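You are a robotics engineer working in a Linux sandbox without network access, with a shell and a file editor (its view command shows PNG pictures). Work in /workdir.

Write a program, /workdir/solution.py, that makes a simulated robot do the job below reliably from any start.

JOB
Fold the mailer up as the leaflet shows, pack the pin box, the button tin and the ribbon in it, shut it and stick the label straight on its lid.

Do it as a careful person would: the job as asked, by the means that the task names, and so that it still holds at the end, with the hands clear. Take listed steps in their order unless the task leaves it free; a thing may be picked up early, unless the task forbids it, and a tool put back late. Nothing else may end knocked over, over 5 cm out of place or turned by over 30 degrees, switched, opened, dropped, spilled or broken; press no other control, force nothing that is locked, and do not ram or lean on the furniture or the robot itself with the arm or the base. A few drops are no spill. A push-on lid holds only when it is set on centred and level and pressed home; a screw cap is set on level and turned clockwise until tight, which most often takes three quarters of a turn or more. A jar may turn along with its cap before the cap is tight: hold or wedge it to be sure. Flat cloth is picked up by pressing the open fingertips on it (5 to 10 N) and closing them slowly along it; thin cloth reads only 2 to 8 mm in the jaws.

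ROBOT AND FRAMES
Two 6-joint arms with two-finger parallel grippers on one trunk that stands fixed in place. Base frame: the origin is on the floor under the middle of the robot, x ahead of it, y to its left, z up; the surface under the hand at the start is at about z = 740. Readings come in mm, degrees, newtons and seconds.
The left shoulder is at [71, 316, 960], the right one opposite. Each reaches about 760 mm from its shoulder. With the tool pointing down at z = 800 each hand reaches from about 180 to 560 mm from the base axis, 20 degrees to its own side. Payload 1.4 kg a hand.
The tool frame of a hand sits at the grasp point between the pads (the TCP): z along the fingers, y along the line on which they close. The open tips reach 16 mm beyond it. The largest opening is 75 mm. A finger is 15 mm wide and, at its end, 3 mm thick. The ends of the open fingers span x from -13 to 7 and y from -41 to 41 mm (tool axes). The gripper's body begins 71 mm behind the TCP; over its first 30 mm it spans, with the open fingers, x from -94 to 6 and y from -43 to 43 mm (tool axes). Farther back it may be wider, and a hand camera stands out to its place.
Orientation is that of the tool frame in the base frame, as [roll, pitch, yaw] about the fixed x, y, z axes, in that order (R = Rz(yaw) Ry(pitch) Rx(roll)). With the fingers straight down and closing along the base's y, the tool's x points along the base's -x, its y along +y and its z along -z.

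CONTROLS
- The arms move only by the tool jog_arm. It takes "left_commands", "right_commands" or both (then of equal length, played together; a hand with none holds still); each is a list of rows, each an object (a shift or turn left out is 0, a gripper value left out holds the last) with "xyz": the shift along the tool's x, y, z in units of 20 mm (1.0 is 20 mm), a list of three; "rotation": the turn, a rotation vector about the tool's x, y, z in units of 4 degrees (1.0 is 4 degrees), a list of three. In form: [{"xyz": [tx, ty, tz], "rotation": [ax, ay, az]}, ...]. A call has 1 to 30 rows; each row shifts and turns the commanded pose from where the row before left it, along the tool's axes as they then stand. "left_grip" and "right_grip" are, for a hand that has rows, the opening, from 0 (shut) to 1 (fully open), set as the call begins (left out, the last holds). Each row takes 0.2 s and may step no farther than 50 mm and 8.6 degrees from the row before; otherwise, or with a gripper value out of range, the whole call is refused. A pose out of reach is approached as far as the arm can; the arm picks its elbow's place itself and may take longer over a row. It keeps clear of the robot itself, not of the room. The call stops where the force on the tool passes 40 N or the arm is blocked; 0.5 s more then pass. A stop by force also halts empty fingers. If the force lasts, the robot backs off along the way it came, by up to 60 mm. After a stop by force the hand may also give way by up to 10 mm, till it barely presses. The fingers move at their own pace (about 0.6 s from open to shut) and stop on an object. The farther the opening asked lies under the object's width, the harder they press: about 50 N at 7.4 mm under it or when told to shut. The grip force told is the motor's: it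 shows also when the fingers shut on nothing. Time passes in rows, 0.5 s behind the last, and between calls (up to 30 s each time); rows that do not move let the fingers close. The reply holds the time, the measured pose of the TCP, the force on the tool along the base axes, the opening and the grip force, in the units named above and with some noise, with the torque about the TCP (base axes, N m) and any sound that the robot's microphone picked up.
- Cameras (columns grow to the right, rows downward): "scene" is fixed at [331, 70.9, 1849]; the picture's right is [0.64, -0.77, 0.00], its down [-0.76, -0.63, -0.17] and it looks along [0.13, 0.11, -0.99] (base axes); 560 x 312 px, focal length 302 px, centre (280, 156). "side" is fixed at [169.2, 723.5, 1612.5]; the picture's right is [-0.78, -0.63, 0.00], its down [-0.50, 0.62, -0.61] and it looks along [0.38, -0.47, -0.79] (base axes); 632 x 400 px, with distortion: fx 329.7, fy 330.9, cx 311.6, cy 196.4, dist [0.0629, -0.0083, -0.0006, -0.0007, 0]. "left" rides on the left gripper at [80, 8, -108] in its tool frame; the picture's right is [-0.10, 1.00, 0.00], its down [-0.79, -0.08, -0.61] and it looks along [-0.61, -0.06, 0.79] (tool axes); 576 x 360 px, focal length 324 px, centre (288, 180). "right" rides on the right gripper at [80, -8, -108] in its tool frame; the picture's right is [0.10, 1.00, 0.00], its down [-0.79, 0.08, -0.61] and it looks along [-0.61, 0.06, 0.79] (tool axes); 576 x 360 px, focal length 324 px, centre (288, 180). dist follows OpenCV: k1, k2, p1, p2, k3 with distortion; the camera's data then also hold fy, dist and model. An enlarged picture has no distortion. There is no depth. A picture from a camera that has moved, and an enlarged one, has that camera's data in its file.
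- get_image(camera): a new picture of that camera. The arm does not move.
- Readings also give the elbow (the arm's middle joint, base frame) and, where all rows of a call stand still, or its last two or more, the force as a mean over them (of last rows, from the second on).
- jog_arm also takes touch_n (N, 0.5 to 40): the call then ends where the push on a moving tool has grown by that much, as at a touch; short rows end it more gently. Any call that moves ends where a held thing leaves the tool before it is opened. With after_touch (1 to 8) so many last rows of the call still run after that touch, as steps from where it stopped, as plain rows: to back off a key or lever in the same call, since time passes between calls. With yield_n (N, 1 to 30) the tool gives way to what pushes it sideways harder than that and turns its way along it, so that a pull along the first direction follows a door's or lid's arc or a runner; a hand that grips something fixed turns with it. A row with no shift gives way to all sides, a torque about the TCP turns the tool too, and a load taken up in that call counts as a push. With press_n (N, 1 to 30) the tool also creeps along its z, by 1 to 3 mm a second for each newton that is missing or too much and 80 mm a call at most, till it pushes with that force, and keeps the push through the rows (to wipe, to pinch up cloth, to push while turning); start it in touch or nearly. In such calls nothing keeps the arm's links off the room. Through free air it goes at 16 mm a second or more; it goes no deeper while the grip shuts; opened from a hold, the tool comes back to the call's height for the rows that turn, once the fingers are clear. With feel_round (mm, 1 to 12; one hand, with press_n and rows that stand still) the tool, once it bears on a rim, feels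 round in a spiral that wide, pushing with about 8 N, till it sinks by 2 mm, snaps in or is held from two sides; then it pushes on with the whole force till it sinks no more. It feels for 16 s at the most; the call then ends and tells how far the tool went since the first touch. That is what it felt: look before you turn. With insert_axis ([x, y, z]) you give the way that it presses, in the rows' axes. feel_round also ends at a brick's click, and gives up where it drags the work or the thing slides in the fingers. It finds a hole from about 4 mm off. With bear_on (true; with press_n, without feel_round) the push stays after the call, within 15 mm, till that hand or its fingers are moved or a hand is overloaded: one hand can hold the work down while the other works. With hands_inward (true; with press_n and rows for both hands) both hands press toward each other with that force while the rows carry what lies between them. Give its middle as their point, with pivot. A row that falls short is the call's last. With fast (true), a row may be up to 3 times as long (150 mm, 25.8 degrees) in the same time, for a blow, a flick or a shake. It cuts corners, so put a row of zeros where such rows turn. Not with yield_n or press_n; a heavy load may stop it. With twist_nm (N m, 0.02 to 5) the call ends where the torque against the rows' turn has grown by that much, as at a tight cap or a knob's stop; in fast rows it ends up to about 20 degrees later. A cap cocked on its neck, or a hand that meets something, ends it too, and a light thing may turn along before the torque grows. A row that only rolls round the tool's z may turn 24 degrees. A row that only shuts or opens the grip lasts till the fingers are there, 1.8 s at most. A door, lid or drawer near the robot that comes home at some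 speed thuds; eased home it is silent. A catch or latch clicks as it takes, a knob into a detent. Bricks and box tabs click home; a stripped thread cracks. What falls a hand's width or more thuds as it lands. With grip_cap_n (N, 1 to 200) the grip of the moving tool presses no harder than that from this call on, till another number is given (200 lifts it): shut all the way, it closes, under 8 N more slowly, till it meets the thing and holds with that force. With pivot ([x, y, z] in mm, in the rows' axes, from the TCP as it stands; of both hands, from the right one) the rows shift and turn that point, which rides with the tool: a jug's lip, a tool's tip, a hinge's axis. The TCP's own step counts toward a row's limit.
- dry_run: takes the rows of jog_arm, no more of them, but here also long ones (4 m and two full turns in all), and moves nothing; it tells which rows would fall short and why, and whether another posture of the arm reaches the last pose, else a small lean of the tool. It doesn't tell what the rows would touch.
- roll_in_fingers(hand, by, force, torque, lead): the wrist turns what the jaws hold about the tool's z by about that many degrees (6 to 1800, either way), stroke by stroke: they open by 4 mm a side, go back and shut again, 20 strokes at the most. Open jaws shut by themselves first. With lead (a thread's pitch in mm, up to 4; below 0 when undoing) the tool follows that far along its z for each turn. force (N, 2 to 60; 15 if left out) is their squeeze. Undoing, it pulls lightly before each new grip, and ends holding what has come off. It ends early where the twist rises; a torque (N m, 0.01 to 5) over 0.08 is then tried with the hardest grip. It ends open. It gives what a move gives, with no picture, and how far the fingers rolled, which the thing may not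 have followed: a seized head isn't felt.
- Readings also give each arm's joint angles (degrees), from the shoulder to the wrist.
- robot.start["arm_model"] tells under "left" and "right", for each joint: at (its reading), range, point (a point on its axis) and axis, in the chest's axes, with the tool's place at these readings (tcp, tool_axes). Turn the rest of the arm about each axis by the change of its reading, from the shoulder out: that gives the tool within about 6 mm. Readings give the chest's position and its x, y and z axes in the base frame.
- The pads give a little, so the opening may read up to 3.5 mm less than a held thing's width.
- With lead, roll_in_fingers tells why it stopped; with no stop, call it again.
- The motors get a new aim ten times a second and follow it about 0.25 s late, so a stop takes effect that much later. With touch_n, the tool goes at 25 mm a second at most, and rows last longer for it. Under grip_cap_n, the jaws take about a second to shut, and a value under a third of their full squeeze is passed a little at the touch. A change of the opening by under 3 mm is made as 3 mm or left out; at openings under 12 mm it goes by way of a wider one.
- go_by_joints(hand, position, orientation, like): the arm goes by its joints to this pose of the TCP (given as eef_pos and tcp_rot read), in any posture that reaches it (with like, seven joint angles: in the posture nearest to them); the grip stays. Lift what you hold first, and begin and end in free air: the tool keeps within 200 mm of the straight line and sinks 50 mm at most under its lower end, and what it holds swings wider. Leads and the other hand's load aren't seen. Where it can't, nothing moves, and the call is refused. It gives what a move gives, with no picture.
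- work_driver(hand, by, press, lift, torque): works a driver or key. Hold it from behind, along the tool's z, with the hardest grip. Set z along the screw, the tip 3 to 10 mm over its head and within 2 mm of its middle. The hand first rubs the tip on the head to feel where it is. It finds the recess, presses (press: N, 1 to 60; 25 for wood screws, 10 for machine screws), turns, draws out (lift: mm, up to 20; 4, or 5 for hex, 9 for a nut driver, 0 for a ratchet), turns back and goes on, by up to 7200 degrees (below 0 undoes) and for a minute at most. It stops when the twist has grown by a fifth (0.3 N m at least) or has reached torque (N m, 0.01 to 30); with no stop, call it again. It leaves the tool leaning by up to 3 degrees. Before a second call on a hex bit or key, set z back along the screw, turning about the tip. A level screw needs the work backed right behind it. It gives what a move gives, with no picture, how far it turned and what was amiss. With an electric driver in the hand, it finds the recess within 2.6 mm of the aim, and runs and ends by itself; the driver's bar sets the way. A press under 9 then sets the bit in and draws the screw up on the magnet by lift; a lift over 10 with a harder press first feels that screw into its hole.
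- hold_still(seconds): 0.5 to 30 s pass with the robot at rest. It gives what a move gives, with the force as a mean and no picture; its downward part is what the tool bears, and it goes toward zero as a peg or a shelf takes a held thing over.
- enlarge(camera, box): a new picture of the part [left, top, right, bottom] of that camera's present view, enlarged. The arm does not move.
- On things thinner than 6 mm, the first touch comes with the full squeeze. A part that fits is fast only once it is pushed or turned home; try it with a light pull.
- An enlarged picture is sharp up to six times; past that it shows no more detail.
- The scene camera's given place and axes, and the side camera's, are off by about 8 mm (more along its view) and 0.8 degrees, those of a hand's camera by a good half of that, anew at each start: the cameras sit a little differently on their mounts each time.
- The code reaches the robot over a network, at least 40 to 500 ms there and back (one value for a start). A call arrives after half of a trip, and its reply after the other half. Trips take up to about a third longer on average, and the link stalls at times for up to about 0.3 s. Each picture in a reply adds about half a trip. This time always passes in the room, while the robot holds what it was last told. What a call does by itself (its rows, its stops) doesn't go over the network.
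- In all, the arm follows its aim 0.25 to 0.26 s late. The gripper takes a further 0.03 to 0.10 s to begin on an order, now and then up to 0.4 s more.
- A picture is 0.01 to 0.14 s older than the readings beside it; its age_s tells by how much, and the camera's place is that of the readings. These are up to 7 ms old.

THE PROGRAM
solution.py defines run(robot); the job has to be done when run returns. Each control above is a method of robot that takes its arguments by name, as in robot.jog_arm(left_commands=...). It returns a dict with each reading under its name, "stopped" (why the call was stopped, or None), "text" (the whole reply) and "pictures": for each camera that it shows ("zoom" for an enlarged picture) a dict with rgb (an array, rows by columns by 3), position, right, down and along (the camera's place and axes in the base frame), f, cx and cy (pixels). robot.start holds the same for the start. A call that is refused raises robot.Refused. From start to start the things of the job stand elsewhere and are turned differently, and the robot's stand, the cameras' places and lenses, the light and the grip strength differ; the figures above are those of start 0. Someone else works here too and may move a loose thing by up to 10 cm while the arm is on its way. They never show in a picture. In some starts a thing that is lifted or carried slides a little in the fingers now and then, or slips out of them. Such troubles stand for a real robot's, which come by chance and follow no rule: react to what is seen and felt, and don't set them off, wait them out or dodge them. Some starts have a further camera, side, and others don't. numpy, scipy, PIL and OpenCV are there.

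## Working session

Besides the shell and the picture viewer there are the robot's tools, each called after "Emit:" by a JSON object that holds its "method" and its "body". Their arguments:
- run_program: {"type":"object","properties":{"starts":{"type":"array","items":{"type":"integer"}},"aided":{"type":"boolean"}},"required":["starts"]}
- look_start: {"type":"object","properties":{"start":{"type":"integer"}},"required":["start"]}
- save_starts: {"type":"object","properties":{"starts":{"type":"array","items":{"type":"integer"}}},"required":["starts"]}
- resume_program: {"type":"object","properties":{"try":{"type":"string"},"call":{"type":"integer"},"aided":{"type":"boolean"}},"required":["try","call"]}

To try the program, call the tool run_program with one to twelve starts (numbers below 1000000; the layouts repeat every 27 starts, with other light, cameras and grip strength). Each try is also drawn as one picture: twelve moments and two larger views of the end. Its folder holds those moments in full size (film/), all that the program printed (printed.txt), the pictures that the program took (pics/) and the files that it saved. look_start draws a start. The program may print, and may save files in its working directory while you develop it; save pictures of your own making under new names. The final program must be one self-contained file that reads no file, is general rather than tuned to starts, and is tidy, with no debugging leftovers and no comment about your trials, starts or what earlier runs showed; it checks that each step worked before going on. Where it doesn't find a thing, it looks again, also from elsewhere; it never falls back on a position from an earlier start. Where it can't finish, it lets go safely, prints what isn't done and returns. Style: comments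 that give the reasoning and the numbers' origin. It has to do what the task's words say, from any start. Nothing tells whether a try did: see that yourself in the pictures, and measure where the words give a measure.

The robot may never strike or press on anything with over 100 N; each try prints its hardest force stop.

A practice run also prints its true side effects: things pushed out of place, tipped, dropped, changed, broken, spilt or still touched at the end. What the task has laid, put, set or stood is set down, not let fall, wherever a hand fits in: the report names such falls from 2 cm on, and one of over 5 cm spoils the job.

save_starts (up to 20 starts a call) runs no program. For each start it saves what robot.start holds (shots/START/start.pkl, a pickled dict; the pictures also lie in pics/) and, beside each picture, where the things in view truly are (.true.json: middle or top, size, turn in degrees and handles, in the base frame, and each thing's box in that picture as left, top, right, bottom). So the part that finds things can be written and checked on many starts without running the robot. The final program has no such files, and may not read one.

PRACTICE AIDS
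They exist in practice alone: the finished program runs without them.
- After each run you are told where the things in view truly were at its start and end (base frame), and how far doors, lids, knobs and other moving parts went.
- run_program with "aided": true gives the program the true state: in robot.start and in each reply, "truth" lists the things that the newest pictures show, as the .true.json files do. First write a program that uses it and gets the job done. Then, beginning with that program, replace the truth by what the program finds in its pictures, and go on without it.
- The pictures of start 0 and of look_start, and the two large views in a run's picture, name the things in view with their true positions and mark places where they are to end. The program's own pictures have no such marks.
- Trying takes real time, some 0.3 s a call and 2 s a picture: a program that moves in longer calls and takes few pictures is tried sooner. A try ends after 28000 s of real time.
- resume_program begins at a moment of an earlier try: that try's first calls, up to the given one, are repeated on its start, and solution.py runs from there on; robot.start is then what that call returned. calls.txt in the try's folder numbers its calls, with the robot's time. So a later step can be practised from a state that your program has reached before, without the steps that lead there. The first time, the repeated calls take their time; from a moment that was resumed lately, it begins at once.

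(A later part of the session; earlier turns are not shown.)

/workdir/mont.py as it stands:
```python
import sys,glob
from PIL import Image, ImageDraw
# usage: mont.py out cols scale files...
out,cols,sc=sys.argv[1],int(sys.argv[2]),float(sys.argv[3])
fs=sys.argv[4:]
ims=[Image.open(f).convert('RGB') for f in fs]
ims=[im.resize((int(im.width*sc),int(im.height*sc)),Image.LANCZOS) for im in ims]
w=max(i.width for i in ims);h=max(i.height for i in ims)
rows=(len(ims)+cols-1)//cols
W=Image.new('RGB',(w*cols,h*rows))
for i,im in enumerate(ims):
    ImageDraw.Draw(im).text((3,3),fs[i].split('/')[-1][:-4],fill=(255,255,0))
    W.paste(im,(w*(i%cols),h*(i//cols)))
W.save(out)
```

```bash
cd /workdir && cat src/fold.py src/dev.py exp.py dry.py b.sh lib.py v.py
```

```text
# ---------------------------------------------------------------------------------------------- folding

SIDE_PANELS = ['right outer wall', 'right wall top', 'right inner wall']
FARTHEST = 160          # degrees that a long wall is bent so that it stays upright
SPRING = 0.025          # N mm with which a crease pushes back, per mm of its length and degree past where it rests


def way(deg):
    return vec(cos(deg), sin(deg), 0)


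def finger_toward(R, direction):
    return int(np.sign(R[:, 1] @ direction))


class Crease:
    """A panel's crease in a stroke's frame, at the place `along` it (u or v of the flat blank).

    A finger that comes from the side reaches `depth` mm past the panel's side edge."""

    def __init__(self, mailer, name, side, along, depth=0):
        panel, flip = PANELS[on_side(name, side)], vec(side, 1, 1)
        F = inv(mailer.M) @ mailer.frames[panel.parent]
        self.name, self.rest, self.spring, self.depth = name, mailer.angles[on_side(name, side)], SPRING * panel.length, depth
        self.point = flip * apply(F, panel.hinge + flip * np.abs(panel.axis) * along)
        self.flat, self.up = flip * (F[:3, :3] @ panel.out), flip * F[:3, 2]

    def outward(self, deg):
        return cos(deg) * self.flat + sin(deg) * self.up

    def standoff(self, deg, R):
        """From the middle of the card to between the tips of shut fingers that touch it."""
        x, y, z = self.outward(deg + 90) @ R
        return CARD / 2 + max(max(6 * x, np.interp(back, FINGER_BACK, FINGER_HEEL) * x) + np.interp(back, FINGER_BACK, FINGER_THICK) * abs(y) - back * z
                              for back in (0, self.depth))

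    def key(self, deg, radius, R, lean_on=0.0):
        """Shut fingers hold the panel at this angle. A crease gives way by half of what it is bent beyond 10 degrees."""
        force = self.spring * max(0, deg - max(self.rest, (deg - 10) / 2)) / radius
        point = self.point + radius * self.outward(deg) - self.standoff(deg, R) * self.outward(deg + 90)
        return Key(point, R, 0, 0, force * (self.outward(deg + 90) - lean_on * self.outward(deg)), {self.name: max(deg, self.rest)})

    def polar(self, point, R):
        """Angle of the panel and radius that fingertips at point stand for."""
        a, b = (point - self.point) @ self.flat, (point - self.point) @ self.up
        deg, radius = wrap(heading((a, b)) - 90) + 90, np.hypot(a, b)
        return deg + np.degrees(self.standoff(deg + 8, R) / radius), radius


def holding(u, v, toward, tilt, roll=0, width=0, force=20, during=({},)):
    """The fingertips press on the card, while the creases pass through the angles of during."""
    R = lean(toward, tilt, toward + roll)
    down = Key((u, v, CARD + 6 * abs(R[2, 0]) + 3 * abs(R[2, 1])), R, width)
    keys = [down.back(45).moved(10 * Z), down.moved(8 * Z), down]
    return keys + [down.moved(0, push=-force * Z, angles=angles) for angles in during] + [keys[0].moved(0, angles=during[-1])]


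def hold(bench, stroke, alone=False):
    keys = stroke.keys
    bench.begin(stroke, alone)
    bench.poise(stroke, keys[1])
    bench.go(stroke, *keys[2:4], mm=4)


def let_go(bench, stroke):
    bench.go(stroke, *stroke.keys[2::-1])


def slide(bench, goal):
    """Press on an outer wall and take the blank along: the pads grip card twice as well as the table does."""
    D = inv(bench.mailer.M) @ goal

    def make(toward, tilt, u):
        keys = holding(u, -8, toward, tilt, width=56, force=10)[:4]
        start = pose(keys[3].point, keys[3].R)
        way_there = (D @ start - start)[:3, 3]
        drag = keys[3].push + 4.5 * way_there / max(np.linalg.norm(way_there), 10)
        carried = [Key(T[:3, 3], T[:3, :3], 56, push=drag) for T in (between(start, D @ start, t) for t in (0, 0.5, 1))]
        return keys + carried + [Key(apply(D, key.point), D[:3, :3] @ key.R, 56, push=key.push) for key in keys[::-1]]

    headings = {base + off: abs(off) / 10 for base in (0, 180) for off in (0, -20, 20, -40, 40)}
    stroke = bench.choose(variants(bench.body.arms, make, (), side=1, toward=headings, tilt=around(0, 15, 1, 2), u={124: 0, -124: 0}), 'slide the blank')
    hold(bench, stroke, alone=True)
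    keys, arm = stroke.keys, stroke.arm
    pressed = arm.now; peek(bench, 'pressed', stroke)
    bench.go(stroke, *keys[4:7], mm=12, deg=5); peek(bench, f'slid {keys[6].point}', stroke)
    bench.go(stroke, *keys[7:9]); peek(bench, f'eased', stroke)
    bench.go(stroke, *keys[9:])
    bench.mailer = Mailer(goal, bench.mailer.angles)


def crack(bench, side, name, edge, v):
    """Lift the edge (at u = edge) of a small flat panel off the table, where nothing can get under it.

    One fingertip presses on the card behind the crease and the other stands on the table at the edge. The jaws close,
    but not so far that the first could slide over the crease, and the hand tips about it. A third of that stays."""
    length = edge - PANELS[name].at
    span = min(length + 10, 64)

    def make(deg, tilt):
        R = turn(Y, 3) @ lean(-90, tilt, -90)
        pivot, inner = vec(edge - span, v, CARD + 6 * sin(abs(tilt))), finger_toward(R, -X)
        down = Key(pivot - 7 * X, R, span + 11, inner)
        tipped = [Key(pivot - 2 * X, turn(Y, -a) @ R, span, inner, -20 * Z, {name: a}) for a in np.linspace(0, deg, 4)]
        return [down.moved(45 * Z), down.moved(5 * Z), down.moved(0, push=-3 * Z)] + tipped + [tipped[-1].back(25).moved(25 * Z, width=75)]

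    stroke = bench.choose(variants(bench.body.arms, make, [name], side, deg=around(60 if length < 50 else 50, 7, 4, 0, 2), tilt=around(0, 8, 1, 3, 1.5)), 'lift the ' + on_side(name, side))
    _, near, down, *tipped, away = stroke.keys
    bench.begin(stroke)
    bench.poise(stroke, near)
    bench.go(stroke, down, mm=2)
    bench.go(stroke, *[tipped[0].moved(0, push=down.push)] * 2, grip_cap_n=13)
    bench.go(stroke, tipped[0])
    bench.go(stroke, tipped[0], *tipped, deg=12, mm=40, squeeze=span - length + 5, fast=True)
    peek(bench, 'tipped', stroke, down.finger)
    bench.go(stroke, tipped[-1].moved(0, width=75, push=0 * Z), away, grip_cap_n=200)
    bench.mailer = bench.mailer.folded({name: stays(stroke.how['deg'])}, side)


def floor_holders(bench, arm, v, during):
    return variants([arm], lambda **how: holding(during=during, force=16, **how), (), v=around(v, 12, 1, 1), u=around(60, 20, 1, 1),
                    toward=around(-10, 15, 2, 1), tilt=around(34, 8, 2, 1), roll=around(0, 30, 2, 0, 0.3))


def by_ear(name, deg, ear_deg, slant, camera):
    """The jaws hold a wall's ear, coming from slant degrees above the ear's own direction."""
    f, ear = PANELS[name].out[1], 'right ' + name.replace('wall', 'ear')
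    angles = {name: deg, ear: ear_deg, **({'lid': 2 * (146 - deg)} if f > 0 and deg > 146 else {})}   # it lies on the front wall
    F = about(PANELS[name].hinge, PANELS[name].axis, deg) @ about(PANELS[ear].hinge, PANELS[ear].axis, ear_deg)
    return Key(apply(F, (110, f * 85, CARD / 2)), F[:3, :3] @ axes(-way(f * slant), camera * f * way(f * slant - 90)), CARD,
               push=-np.interp(deg, [115, 155], [4, 9]) * Z, angles=angles)


def stays(deg):
    """What stays of a fold that was held for some seconds."""
    return 0.63 * (deg - 10)


def wall_stroke(bench, name, arm, slant, camera, goal=FARTHEST):
    """How far one grip can take a wall. The ear's crease is a free joint on the way: bend it as the arm needs."""
    touch = [name, 'right ' + name.replace('wall', 'ear')]
    rest, ear_rest = (bench.mailer.angles[on_side(part, arm.side)] for part in touch)

    def opened(deg, ear_deg, ear_lies):
        key = by_ear(name, deg, ear_deg, slant, camera).moved(0, width=44, push=0 * Z)
        key.point[2] = max(key.point[2], 4 + 22 * abs(key.R[2, 1]))
        return [key.moved(42 * turn(PANELS[name].axis, deg) @ vec(cos(ear_lies), 0, sin(ear_lies))), key]

    def fits(*keys):
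        return bench.examine(Stroke(arm, arm.side, lambda: keys, {}, 0, touch), 3) >= 3

    for cost, deg, ear_deg in sorted((late / 5 + abs(bent) / 15, rest + late, ear_rest + bent) for late in (0, 6, 12) for bent in (0, 12, -12, 24, -24)):
        if fits(by_ear(name, deg, ear_deg, slant, camera), *opened(deg, ear_deg, ear_rest)):
            break
    else:
        return None
    path = [(deg, ear_deg)]
    for deg in np.linspace(deg, goal, int((goal - deg) / 9) + 2)[1:]:
        # Past upright the ear's lower edge meets the flat side wall unless the ear is bent back.
        most = np.interp(deg, [85, 100, 126, FARTHEST], [65, 14, -2, -48])
        wish = min(most - 4, np.interp(deg, [90, FARTHEST], [ear_rest, -52]))
        steps = sorted(path[-1][1] + vec(0, 7, -7, 14, -14, -20), key=lambda ear_deg: abs(ear_deg - wish))
        ear_deg = next((e for e in steps if -70 < e < most and fits(by_ear(name, deg, e, slant, camera))), None)
        if ear_deg is None:
            break
        path.append((deg, ear_deg))
    home = [step for step in path if step[0] > stays(path[-1][0]) - 3][::-1]
    keys = opened(*path[0], ear_rest) + [by_ear(name, *step, slant, camera) for step in path + home] + opened(*home[-1], home[-1][1])[::-1]
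    stroke = Stroke(arm, arm.side, lambda: keys, {}, cost + (goal - path[-1][0]) / 4, touch)
    stroke.info = slant, camera, np.array(path).T.round()
    return stroke if stays(path[-1][0]) > min(rest + 6, 88) else None


def turn_wall(bench, name, goal):
    """The jaws take the wall by an ear and turn it about its crease, which needs no second hand."""
    raised = [arm for arm in bench.body.arms if bench.mailer.angles[name] + bench.mailer.angles[f'{arm.name} {name.replace("wall", "ear")}'] > 8]
    strokes = [wall_stroke(bench, name, arm, slant, camera, goal) for arm in raised for slant in range(0, 66, 8) for camera in (1, -1)]
    stroke = bench.choose(sorted(filter(None, strokes), key=lambda stroke: stroke.cost), 'fold the ' + name)
    keys = stroke.keys
    top = int(np.argmax([key.angles[name] for key in keys]))
    bench.begin(stroke, alone=True)
    bench.poise(stroke, keys[1])
    bench.go(stroke, *[keys[2].moved(0, push=-1 * Z)] * 3, squeeze=CARD); peek(bench, 'shut', stroke)
    bench.go(stroke, *keys[2:top + 1], squeeze=CARD)
    bench.body.wait(7); peek(bench, 'held', stroke)
    bench.go(stroke, *keys[top:-2], squeeze=CARD)
    bench.go(stroke, keys[-2], *keys[-2:])
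    bench.mailer = bench.mailer.folded({**keys[-1].angles, name: stays(keys[top].angles[name])}, stroke.side)


def ear_stroke(bench, arm, name, most):
    """Shut fingers sweep an ear in. They keep low and push along the wall, which the least outward force would unfold."""
    f = PANELS[PANELS[name].parent].out[1]
    crease = Crease(bench.mailer, name, arm.side, f * 63)

    def make(toward, tilt):
        R = lean(toward, tilt, toward - 90)
        behind = crease.key(crease.rest - 35, 38, R)
        sweep = [crease.key(deg, 35, R, lean_on=-np.interp(deg, [90, 125], [0, 0.7])) for deg in np.linspace(crease.rest, most, 7)]
        home = [crease.key(deg, radius, R).moved(0, push=0 * Z, angles={name: max(deg, 85)}) for deg, radius in ((most - 20, 36), (90, 37), (60, 43))]
        return [behind.moved(40 * X + 20 * Z), behind] + sweep + home + [home[-1].back(50)]

    return bench.choose(variants([arm], make, [name], toward=around(-20 if f > 0 else -5, 8, 2, 1), tilt=around(56, 6, 2, 0)), 'fold the ' + name)


def fold_ear(bench, arm, name, most=140):
    stroke = ear_stroke(bench, arm, name, most)
    keys = stroke.keys
    bench.begin(stroke)
    bench.poise(stroke, keys[1])
    bench.go(stroke, *keys[2:9], mm=10); peek(bench, f'{keys[8].point}', stroke)
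    bench.body.wait(6); peek(bench, f'{keys[8].push}', stroke)
    bench.go(stroke, *keys[9:], mm=10)


def raise_side(bench, arm, holder=None):
    """Shut fingers lift the inner wall's edge, slide on to the outer wall and push that upright."""
    names = SIDE_PANELS
    crease = Crease(bench.mailer, names[0], arm.side, 0)

    def make(toward, tilt, roll):
        R = lean(toward, tilt, toward + roll)
        keys = [Key((u, 0, z), R, 0) for u, z in ((255, 45), (235, 5), (198, 5), (188, 30), (155, 40))]
        keys += [crease.key(deg, 48, R) for deg in (70, 85, 100)]
        return keys + [Key((u, 0, z), R, 0, angles={names[0]: 55}) for u, z in ((150, 45), (190, 90))]

    stroke = bench.choose(variants([arm], make, names, toward=around(0, 15, 2, 2), tilt=around(55, 6, 2, 0), roll=around(-90, 30, 0, 2)), 'raise the ' + names[0])
    keys = stroke.keys
    bench.begin(stroke)
    bench.poise(stroke, keys[1])
    bench.go(stroke, *keys[2:5], mm=10); peek(bench, f'{keys[4].point}', stroke)
    bench.go(stroke, *keys[5:8], mm=10); peek(bench, f'{keys[7].point}', stroke)
    bench.urge(stroke, keys[7], keys[7]); peek(bench, f'{keys[7].point}', stroke)
    bench.body.wait(4)
    bench.go(stroke, *keys[8:])


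def roll_side(bench, arm):
    """One fingertip backs the outer wall, the other takes the inner wall over and down, and the jaws shut on both."""
    names = SIDE_PANELS

    def straddle(outer, over, height, pitch, v, radius=40):
        angles = dict(zip(names, (outer, over / 2, over / 2)))
        frames = Mailer(np.eye(4), angles).frames
        a, b = (apply(frames[name], vec(PANELS[name].at + r, 0, 0)) for name, r in ((names[0], height), (names[2], radius)))
        R = turn(Y, heading((a[0] - b[0], b[2] - a[2]))) @ lean(-90, pitch, -90)
        return Key((a + b) / 2 + v * Y, R, np.linalg.norm(a - b), angles=angles)

    def make(pitch, v):
        keys = [straddle(*step, pitch, v) for step in ((85, 50, 48), (90, 90, 48), (90, 115, 46), (90, 135, 37), (90, 155, 26), (90, 180, 21))]
        wide = keys[-1].moved(0, width=40)
        return [keys[0].moved(by * X, angles={}) for by in (110, 70)] + keys + [wide, wide.back(70)]

    stroke = bench.choose(variants([arm], make, names + ['right back ear', 'right front ear'], pitch=around(20, 6, 2, 3), v=around(0, 10, 2, 0)), 'roll the ' + names[2])
    keys = stroke.keys
    bench.begin(stroke)
    bench.go(stroke, keys[2].moved(0, push=vec(-2, 0, -2)))
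    for key in keys[3:-2]:
        bench.go(stroke, key.moved(0, push=vec(-1, 0, -2)))
    return stroke, key

import pickle, os, sys
DIGITS = 0; WANT = ['F', 'B']
np.set_printoptions(suppress=True, precision=1, linewidth=200)
class Counting:
    def __init__(self, robot): self.r, self.n, self.start, self.Refused = robot, 0, robot.start, robot.Refused
    def __getattr__(self, k):
        f = getattr(self.r, k)
        def g(**kw):
            self.n += 1
            self.last = f(**kw)
            for t in self.last.get('truth', []): TRUTH[t['name']] = t
            if k in ('jog_arm', 'hold_still', 'go_by_joints'):
                for l in self.last['text'].splitlines():
                    if not (l.startswith(('time', 'chest', 'stops so')) or 'joints allow' in l or any(l.split(':')[0].endswith(e) for e in ('eef_pos', 'tcp_rot', 'force', 'moment', 'width', 'angles', 'elbow'))): print(f'   ({self.n})', l[:250])
            return self.last
        return g
def save(body, tag, **kw):
    r = body.robot; body.wait(); body.robot = None
    pickle.dump(dict(body=body.__dict__ and {k: v for k, v in body.__dict__.items() if k not in ('left', 'right', 'arms')}, left=body.left.__dict__ | {'chain': body.left.chain.__dict__}, right=body.right.__dict__ | {'chain': body.right.chain.__dict__}, n=r.n, start=r.start, **kw), open(f'{tag}.pkl', 'wb'))
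    body.robot = r
    print('SAVED', tag, 'call', r.n)
def load(robot, path):
    d = pickle.load(open(path, 'rb'))
    r = Counting(robot); r.n = d['n']; r.start = d['start']
    body = Body(r); body.__dict__.update(d['body']); body.robot = r
    for a in body.arms:
        ch = a.chain; ch.__dict__.update(d[a.name]['chain']); a.__dict__.update(d[a.name]); a.chain = ch
    return body, d
SHORT = {'front wall': 'F', 'back wall': 'B', 'lid': 'LID', 'tuck flap': 'T', 'right front ear': 'rfe', 'left front ear': 'lfe', 'right back ear': 'rbe', 'left back ear': 'lbe', 'right outer wall': 'RO', 'left outer wall': 'LO', 'right wall top': 'RT', 'left wall top': 'LT', 'right inner wall': 'RI', 'left inner wall': 'LI', 'right lid wing': 'rw', 'left lid wing': 'lw'}
def snap(body, M, tag='', at=(0, 30, 30), size=170, cams=('side',), more=False):
    r = body.robot; seen = {}; ns = []
    for cam in cams:
        if cam in ('left', 'right'):
            rep = r.get_image(camera=cam)
        else:
            pic = Picture(r.start['pictures'][cam]); p = apply(M, at)
            c = pic.pixels(p); s = size * pic.f / np.linalg.norm(p - pic.T[:3, 3]); k = pic.size[0] / pic.size[1]
            rep = r.enlarge(camera=cam, box=[int(v) for v in np.clip([c[0] - s * k, c[1] - s, c[0] + s * k, c[1] + s], 0, np.tile(pic.size, 2))])
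        ns.append(r.n)
        for p in rep.get('pictures', {}).values(): cv2.imwrite(f's{ns[0]:03d}_{cam}.jpg', p['rgb'][..., ::-1])
        for t in rep.get('truth', []): seen[t['name']] = t
    s = ' '.join(f"{v}={seen['mailer ' + k]['now']:.{DIGITS}f}" for k, v in SHORT.items() if 'mailer ' + k in seen and abs(seen['mailer ' + k]['now']) >= .5)
    if 'mailer' in seen:
        m = seen['mailer']; e = inv(M) @ CORR @ true_M(seen); s += f" | M {e[0, 3]:.1f} {e[1, 3]:.1f} {heading(e[:, 0]):.1f}" + (f" tilt {m['tilt']}" if m['tilt'] else '')
    print(f'[{ns[0]}] {tag}: {s}', body.heard); body.heard = ''
    return seen
def say(a, M, tag=''):
    print('   ', tag, a.name, 'now', apply(inv(M), a.now[:3, 3]), 'aim', apply(inv(M), a.aim[:3, 3]), 'F', M[:3, :3].T @ a.force, 'w', a.width, 'q', a.q.round())
def true_M(seen):
    a = seen['mailer']; ang = {k: seen['mailer ' + k]['now'] for k in SHORT if 'mailer ' + k in seen}
    def known(k): return k == 'floor' or (k in ang and known(PANELS[k].parent))
    ks = [k for k in ang if known(PANELS[k].parent)]; m = Mailer(np.eye(4), ang)
    def res(x):
        M = on_table(*x); out = [x - vec(*a['centre'][:2], a['yaw'])]
        for k in ks:
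            F = M @ m.frames[PANELS[k].parent]; e = apply(inv(F), seen['mailer ' + k]['pivot']) - PANELS[k].hinge
            out.append([e @ PANELS[k].out] + ([e @ PANELS[k].axis] if 'ear' not in k and 'wing' not in k else []))
        return np.concatenate(out)
    return on_table(*least_squares(res, vec(*a['centre'][:2], a['yaw']), loss='soft_l1').x)
def note(what, *strokes):
    for s in strokes: print('  *', what, s.arm.name, str(getattr(s, 'info', {k: round(float(v)) for k, v in s.how.items()})).replace('\n', '').replace('.', '').replace('  ', ''), {k: round(v) for k, v in s.why.items() if v < 15})
PEEK = dict(at=(0, 30, 30), size=170, cams=('side', 'scene'))
def peek(bench, tag, stroke=None, finger=0, update=False, **kw):
    if stroke: tag += f' tip {bench.fingertip(stroke, finger)} w {stroke.arm.width} f {bench.mailer.M[:3, :3].T @ stroke.arm.felt * vec(stroke.side, 1, 1)}'
    seen = snap(bench.body, bench.mailer.M, tag, **{**PEEK, **kw, **({'more': bench.mailer} if update else {})})
    if update and 'mailer' in seen:
        bench.mailer = Mailer(CORR @ true_M(seen), {**bench.mailer.angles, **{k: seen['mailer ' + k]['now'] for k in SHORT if 'mailer ' + k in seen}})
    return seen
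def block(T, size):
    g = [np.linspace(-s / 2, s / 2, int(s / 15) + 2) for s in size[:2]] + [np.linspace(0, size[2], int(size[2] / 15) + 2)]
    p = np.array(list(itertools.product(*g)))
    return apply(T, p[(np.abs(p[:, 0]) == size[0] / 2) | (np.abs(p[:, 1]) == size[1] / 2) | (p[:, 2] == size[2])])
def resume(robot, path):
    body, d = load(robot, '/workdir/runs/' + path)
    for a in body.arms:
        if 'wanted' not in d[a.name]: a.wanted = a.aim_q
    bench = Bench(body, Mailer(d['M'], d.get('angles')), THINGS2); bench.scene = d.get('scene')
    return bench, d
def keep(bench, tag, **kw):
    save(bench.body, tag, M=bench.mailer.M, angles=bench.mailer.angles, things=bench.things, scene=bench.scene, **kw)
CORR = on_table(343.8, -8, -85.61) @ inv(on_table(342.1, -5, -85.69))
THINGS2 = np.vstack([block(on_table(576,-270,-113)@pose(43*Y),(120,118,75)), block(on_table(394,351,136),(100,230,24))])

TRUTH = {}
def true_mailer(guess):
    return Mailer(CORR @ true_M({k: v for k, v in TRUTH.items() if k == 'mailer'}), {**guess.angles, **{k: TRUTH['mailer ' + k]['now'] for k in SHORT if 'mailer ' + k in TRUTH}})
def compare(m, t):
    e = inv(t.M) @ m.M
    return f"err {e[0, 3]:.1f} {e[1, 3]:.1f} {heading(e[:, 0]):.1f} tip {np.degrees(-e[2, 1]):.0f} | " + ' '.join(f'{v}={m.angles[k]:.0f}' + (f'({t.angles[k]:.0f})' if abs(m.angles[k] - t.angles[k]) > 2.5 else '') for k, v in SHORT.items() if max(abs(m.angles[k]), abs(t.angles[k])) > 3)
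def surveyed(bench, guess, folded, pics):
    t = true_mailer(guess) if 'mailer' in TRUTH else bench.mailer; n = bench.body.robot.n
    pickle.dump(dict(guess=(guess.M, guess.angles), true=(t.M, t.angles), folded=folded, pics=[{k: v for k, v in p.__dict__.items() if k != 'edges'} for p in pics]), open(f'v{n:04d}.pkl', 'wb'))
    print(f'<{n}> at {bench.mailer.M[:2, 3].round()} {heading(bench.mailer.M[:, 0]):.0f}', compare(bench.mailer, t))
def place_scene(bench):
    bench.rest(*bench.body.arms); bench.scene = Picture(bench.body.robot.start['pictures']['scene']).T
    pic = bench.close_up('scene', bench.mailer.points(PANELS), 50); pic.doubts = vec(8, 8, 16, 1, 1, 1)
    _, (bench.scene,), agree = RIM.fit(bench.mailer, np.full(20, 1e-3), [pic]); print('scene', agree, (inv(pic.T) @ bench.scene)[:3, 3])
def run(robot):
    bench, d = resume(robot, '054_start2/a.pkl'); L, R = arms = bench.body.arms
    PEEK.update(cams=('side',))
    place_scene(bench); bench.survey()
    for wall, goal, enough in (('back wall', 160, 87), ('front wall', 127, 65)):
        for i in range(4):
            if bench.mailer.angles[wall] > enough: break
            turn_wall(bench, wall, goal); peek(bench, 'off'); bench.survey(**{k: () for k in PANELS if k == wall or PANELS[k].parent == wall and 'ear' in k})
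            if TRUTH: bench.mailer = true_mailer(bench.mailer)
        keep(bench, wall[0])
import sys,io,contextlib,os
src=open('/workdir/solution.py').read(); exec(compile(src,'solution.py','exec'))
import pickle
os.makedirs('/tmp/dry',exist_ok=True); os.chdir('/tmp/dry')
class Fake:
    Refused=Exception
    def __init__(s): s.start=None; s.b=None; s.T={}
    def rep(s):
        r={'stopped':None,'text':'','time':0}
        for a in s.b.arms:
            T=a.chain.fk(a.aim_q);a.wanted=a.aim_q;n=a.name
            r.update({n+'_eef_pos':T[:3,3],n+'_tcp_rot':Rot.from_matrix(T[:3,:3]).as_euler('xyz',degrees=True),n+'_joint angles':np.insert(a.aim_q,2,0),n+'_force':np.zeros(3),n+'_moment':np.zeros(3),n+'_width':a.grip*75})
        return r
    def jog_arm(s,**k): return s.rep()
    def hold_still(s,**k): return s.rep()
    def enlarge(s,**k): return {}
    def get_image(s,**k): return {}
f=Fake(); _load=load
_row=Arm.row; worst={}
def row(a,q,*x):
    S=Shape(a,q[:6],a.grip*75); o=f.b.other(a); p,r=S.points()
    for k,v in (('trunk',S.from_trunk()),('arm',S.from_arm(Shape(o,o.aim_q,o.grip*75))),('table',(p[:,2]-r)[np.linalg.norm(p-S.T[:3,3],axis=1)>55].min()-TABLE)):
        if v<4: worst[k]=min(worst.get(k,99),round(v))
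    return _row(a,q,*x)
Arm.row=row
def load(r,p):
    b,d=_load(r,p); f.b=b; return b,d
import collections
def snap(*a,**k):
    if worst: print('TIGHT before',a[2],worst,file=sys.stderr); worst.clear()
    return collections.defaultdict(lambda:{'now':0})
import time; t0=time.time()
def keep(*a,**k): pass
def place_scene(b): pass
Bench.survey=lambda s,*a,**k: s.rest(*s.body.arms)
if 1: run(f)
else:
    with contextlib.redirect_stdout(io.StringIO()): run(f)
print('dry ok',round(time.time()-t0,1),'s')
cd /workdir; cat src/base.py src/arm.py src/shape.py src/see.py src/box.py src/fit.py src/plan.py src/cal.py src/work.py src/fold.py src/dev.py exp.py > solution.py; python3 -m py_compile solution.py
import re
_s=open('/workdir/solution.py').read()
exec(compile(_s,'solution.py','exec'))
# python3 v.py RUN(prefix or 'last') cams(comma) cols scale n1 n2 ...  -> m1.png
import sys,glob,os,subprocess
run,cams,cols,scale,*ns=sys.argv[1:]
d=sorted(glob.glob('/workdir/runs/*'))[-1] if run=='last' else sorted(glob.glob(f'/workdir/runs/{run}*'))[0]
fs=[]
for c in cams.split(','):
    fs+= [f for n in ns for f in glob.glob(f'{d}/s{int(n):03d}_{c}.jpg')] if ns else sorted(glob.glob(f'{d}/s*_{c}.jpg'))
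if os.path.exists('/workdir/m1.png'): os.remove('/workdir/m1.png')
subprocess.run(['python3','/workdir/mont.py','/workdir/m1.png',cols,scale]+fs); print(len(fs))
```

Emit:
{"method": "resume_program", "body": {"try": "054_start2", "call": 184, "aided": true}}

```text
start 2: the program ran to its end; ended at 561 s after 112 calls; force stops 0; side effects: none; picture: runs/056_start2/film.png
truly, at the start (base frame, mm): mailer middle [342.0, -5.0, 741.0], turned -86.0 degrees; pin box middle [394.0, 351.0, 756.0], turned 142.0 degrees; mailer inside top [346.0, -5.0, 743.0], turned -86.0 degrees; button tin middle [448.0, 407.0, 756.0], turned 124.0 degrees; ribbon middle [339.0, 294.0, 756.0], turned 156.0 degrees; label middle [576.0, -270.0, 815.0], turned -113.0 degrees; mailer front wall middle [263.0, -11.0, 741.0], turned to 0.0 degrees (shut 90.0, open 0.0); mailer right front ear middle [273.0, -122.0, 741.0], turned to -0.0 degrees (shut 90.0, open 0.0); mailer right outer wall middle [351.0, -129.0, 741.0], turned to -0.0 degrees (shut 90.0, open 0.0); mailer left front ear middle [256.0, 100.0, 741.0], turned to -0.0 degrees (shut 90.0, open 0.0); mailer back wall middle [422.0, 1.0, 741.0], turned to -0.0 degrees (shut 90.0, open 0.0); mailer right wall top middle [354.0, -162.0, 741.0], turned to -0.0 degrees (shut 90.0, open 0.0); mailer left outer wall middle [333.0, 119.0, 741.0], turned to -0.0 degrees (shut 90.0, open 0.0); mailer right back ear middle [428.0, -110.0, 741.0], turned to 0.0 degrees (shut 90.0, open 0.0); mailer right inner wall middle [356.0, -195.0, 741.0], turned to -0.0 degrees (shut 90.0, open 0.0); mailer left wall top middle [330.0, 153.0, 741.0], turned to -0.0 degrees (shut 90.0, open 0.0)
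truly, at the end (base frame, mm): mailer middle [453.0, -43.0, 742.0], turned -116.0 degrees; pin box middle [394.0, 351.0, 756.0], turned 142.0 degrees; mailer inside top [456.0, -45.0, 743.0], turned -116.0 degrees; button tin middle [448.0, 407.0, 756.0], turned 124.0 degrees; ribbon middle [339.0, 294.0, 756.0], turned 156.0 degrees; label middle [576.0, -270.0, 815.0], turned -113.0 degrees; parts board middle [394.0, 351.0, 744.0], turned 136.0 degrees; mailer right inner wall middle [369.0, -212.0, 752.0], turned to 20.7 degrees (shut 90.0, open 0.0); mailer right lid wing middle [466.0, -166.0, 848.0], turned to 0.6 degrees (shut 90.0, open 0.0); mailer right wall top middle [383.0, -185.0, 742.0], turned to 0.4 degrees (shut 90.0, open 0.0); mailer right front ear middle [360.0, -119.0, 772.0], turned to 23.5 degrees (shut 90.0, open 0.0); mailer right back ear middle [457.0, -168.0, 769.0], turned to -14.5 degrees (shut 90.0, open 0.0); mailer right outer wall middle [398.0, -154.0, 742.0], turned to -0.2 degrees (shut 90.0, open 0.0); mailer left front ear middle [447.0, 84.0, 768.0], turned to -11.6 degrees (shut 90.0, open 0.0); mailer tuck flap middle [524.0, -78.0, 922.0], turned to -0.0 degrees (shut 90.0, open 0.0)
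truly, parts that move: mailer front wall turns from 90 (shut) to 0 (open) degrees: 0 at the start, 0 to 123.8 on the way, 72.6 at the end; mailer right front ear turns from 90 (shut) to 0 (open) degrees: -0 at the start, -0 to 55 on the way, 23.5 at the end; mailer right outer wall turns from 90 (shut) to 0 (open) degrees: -0 at the start, -0.2 to 4.5 on the way, -0.2 at the end; mailer left front ear turns from 90 (shut) to 0 (open) degrees: -0 at the start, -32.4 to 11.9 on the way, -11.6 at the end; mailer back wall turns from 90 (shut) to 0 (open) degrees: -0 at the start, -0.1 to 149.7 on the way, 80.6 at the end; mailer right wall top turns from 90 (shut) to 0 (open) degrees: -0 at the start, -0.7 to 6.3 on the way, 0.4 at the end; mailer left outer wall turns from 90 (shut) to 0 (open) degrees: -0 at the start, -0 to 3 on the way, 0.9 at the end; mailer right back ear turns from 90 (shut) to 0 (open) degrees: 0 at the start, -50.9 to 17.3 on the way, -14.5 at the end
7 LI=19 | M 16.8 3.4 2.0 
[206] off: B=30 lbe=29 LI=19 | M 13.6 0.6 -0.7 
<211> at [406. -48.] -92 err -0.2 -0.1 0.1 tip -1 | B=28 rfe=26(22) rbe=23(17) lbe=30 RI=25 LI=20
  * fold the back wall left (24, 1, array([[30, 38, 47, 56, 64, 73, 82], [41, 27, 27, 27, 27, 27, 27]])) {'table': 7, 'card': 0}
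[221] shut tip [103.   73.7  31.4] w 2.0 f [ 0.3  0.1 -1.1]: B=29 LID=-1 lbe=40 LI=19 | M 0.1 -1.1 -0.3 
[224] held tip [106.7  44.2  41. ] w 2.0 f [-1.1  1.2 -5.8]: B=81 LID=-1 lbe=26 LI=19 | M 1.0 0.1 0.7 
[227] off: B=42 LID=-1 lbe=26 LI=19 | M 0.8 -0.9 0.1 
<232> at [405. -49.] -92 err 0.1 0.5 -0.0 tip -1 | B=40 rfe=25(22) rbe=39(17) lbe=26 RI=25 LI=20
  * fold the back wall right (56, -1, array([[ 54,63,71,80,89,98, 107, 116, 125, 133, 142, 151, 160], [ 17,17,10,10,10,10, 3, -11, -18, -25, -32, -46, -53]])) {'card': 9, 'reach': 3, 'aim': 6}
[242] shut tip [108.1  64.9  35.1] w 2.0 f [ 0.2  0.2 -1.1]: B=53 LID=0 rfe=22 rbe=17 RO=1 RI=24 rw=1 | M -3.1 -2.4 0.6 
[245] held tip [94.  18.8 35.9] w 2.0 f [ -0.2   2.1 -11.3]: F=1 B=150 LID=0 rfe=22 rbe=-51 RO=4 RI=24 rw=1 | M -10.7 -22.2 6.9 tilt 5 
[248] off: F=1 B=88 LID=-1 rfe=22 rbe=-14 RO=1 RT=0 RI=24 rw=1 | M -9.3 28.6 -14.1 
<253> at [432. -40.] -105 err 0.2 -2.3 0.7 tip -1 | F=4(1) B=89 LID=-4(-1) rfe=23 lfe=-3(0) rbe=-13 lbe=70(26) RI=24 LI=19
SAVED b call 254
  * fold the front wall right (16, -1, array([[13, 22, 30, 39, 48], [46, 39, 46, 46, 53]])) {'card': 3, 'aim': 8}
[264] shut tip [ 97.9 -77.   27.8] w 2.0 f [ 2.7 -0.2 -0.1]: F=3 B=84 rfe=45 lfe=0 rbe=-14 RI=24 rw=1 | M -6.9 17.8 -7.3 
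[267] held tip [ 97.8 -54.3  43.7] w 2.0 f [ 0.7 -1.  -4.4]: F=36 B=84 rfe=55 rbe=-14 RI=24 rw=1 | M -7.0 16.2 -6.2 
[270] off: F=15 B=83 rfe=30 rbe=-14 RT=-1 RI=21 rw=1 | M -5.2 18.3 -8.1 
<275> at [453. -41.] -114 err 0.3 0.3 -0.3 tip -1 | F=18(15) B=81 rfe=30 rbe=-14 lbe=26 RI=22 LI=18
  * fold the front wall left (48, -1, array([[ 15,23,32,41,49,58,67,75,84,92, 101, 110, 118, 127], [ 12,12,12, 6, 6,-2,-2,-2,-2,-2,-8, -16, -22, -30]])) {'table': 3, 'things': 11, 'reach': 4, 'aim': 6}
[284] shut tip [108.3 -85.1  15. ] w 2.0 f [-0.1  0.7 -0.8]: F=15 B=80 rfe=30 lfe=12 lbe=-14 LI=18 | M 2.2 0.5 -0.3 
[287] held tip [105.9 -29.7  38.9] w 2.0 f [ 0.1 -0.7 -6.3]: F=124 B=81 lfe=-32 lbe=-14 LO=3 LI=18 | M 3.1 4.4 -1.9 tilt 3 
[290] off: F=73 B=81 lfe=-12 lbe=-14 LO=1 LI=18 | M 4.1 3.9 -2.2 
<295> at [454. -46.] -116 err 0.5 -0.4 -0.4 tip -1 | F=76(73) B=78 rfe=24 lfe=-11 rbe=-14 lbe=26(-14) RI=21 LI=17
SAVED f call 296
```

```bash
cd /workdir && head -20 runs/056_start2/printed.txt; python3 v.py last side 4 0.6
```

```text
scene 531.7505760796316 [-1.3  1.7  1.5]
<190> at [405. -34.] -91 err -0.1 -0.3 -0.1 tip 0 | rfe=24 rbe=18 lbe=30(28) RI=25 LI=19
  * fold the back wall left (8, 1, array([[-0,9, 18, 26, 35, 44, 53, 62], [30, 30, 30, 30, 30, 37, 51, 51]])) {'table': 14, 'card': 5}
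[200] shut tip [108.3  90.2  14.5] w 2.0 f [-1.6  0.9 -2.1]: lbe=30 LI=19 | M 6.4 -0.8 -0.8 
[203] held tip [93.8 49.4 48.8] w 2.0 f [-1.3  3.7 -7.7]: B=60 lbe=47 LI=19 | M 16.8 3.4 2.0 
[206] off: B=30 lbe=29 LI=19 | M 13.6 0.6 -0.7 
<211> at [406. -48.] -92 err -0.2 -0.1 0.1 tip -1 | B=28 rfe=26(22) rbe=23(17) lbe=30 RI=25 LI=20
  * fold the back wall left (24, 1, array([[30, 38, 47, 56, 64, 73, 82], [41, 27, 27, 27, 27, 27, 27]])) {'table': 7, 'card': 0}
[221] shut tip [103.   73.7  31.4] w 2.0 f [ 0.3  0.1 -1.1]: B=29 LID=-1 lbe=40 LI=19 | M 0.1 -1.1 -0.3 
[224] held tip [106.7  44.2  41. ] w 2.0 f [-1.1  1.2 -5.8]: B=81 LID=-1 lbe=26 LI=19 | M 1.0 0.1 0.7 
[227] off: B=42 LID=-1 lbe=26 LI=19 | M 0.8 -0.9 0.1 
<232> at [405. -49.] -92 err 0.1 0.5 -0.0 tip -1 | B=40 rfe=25(22) rbe=39(17) lbe=26 RI=25 LI=20
  * fold the back wall right (56, -1, array([[ 54,63,71,80,89,98, 107, 116, 125, 133, 142, 151, 160], [ 17,17,10,10,10,10, 3, -11, -18, -25, -32, -46, -53]])) {'card': 9, 'reach': 3, 'aim': 6}
[242] shut tip [108.1  64.9  35.1] w 2.0 f [ 0.2  0.2 -1.1]: B=53 LID=0 rfe=22 rbe=17 RO=1 RI=24 rw=1 | M -3.1 -2.4 0.6 
[245] held tip [94.  18.8 35.9] w 2.0 f [ -0.2   2.1 -11.3]: F=1 B=150 LID=0 rfe=22 rbe=-51 RO=4 RI=24 rw=1 | M -10.7 -22.2 6.9 tilt 5 
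[248] off: F=1 B=88 LID=-1 rfe=22 rbe=-14 RO=1 RT=0 RI=24 rw=1 | M -9.3 28.6 -14.1 
<253> at [432. -40.] -105 err 0.2 -2.3 0.7 tip -1 | F=4(1) B=89 LID=-4(-1) rfe=23 lfe=-3(0) rbe=-13 lbe=70(26) RI=24 LI=19
SAVED b call 254
  * fold the front wall right (16, -1, array([[13, 22, 30, 39, 48], [46, 39, 46, 46, 53]])) {'card': 3, 'aim': 8}
[264] shut tip [ 97.9 -77.   27.8] w 2.0 f [ 2.7 -0.2 -0.1]: F=3 B=84 rfe=45 lfe=0 rbe=-14 RI=24 rw=1 | M -6.9 17.8 -7.3 
15
```

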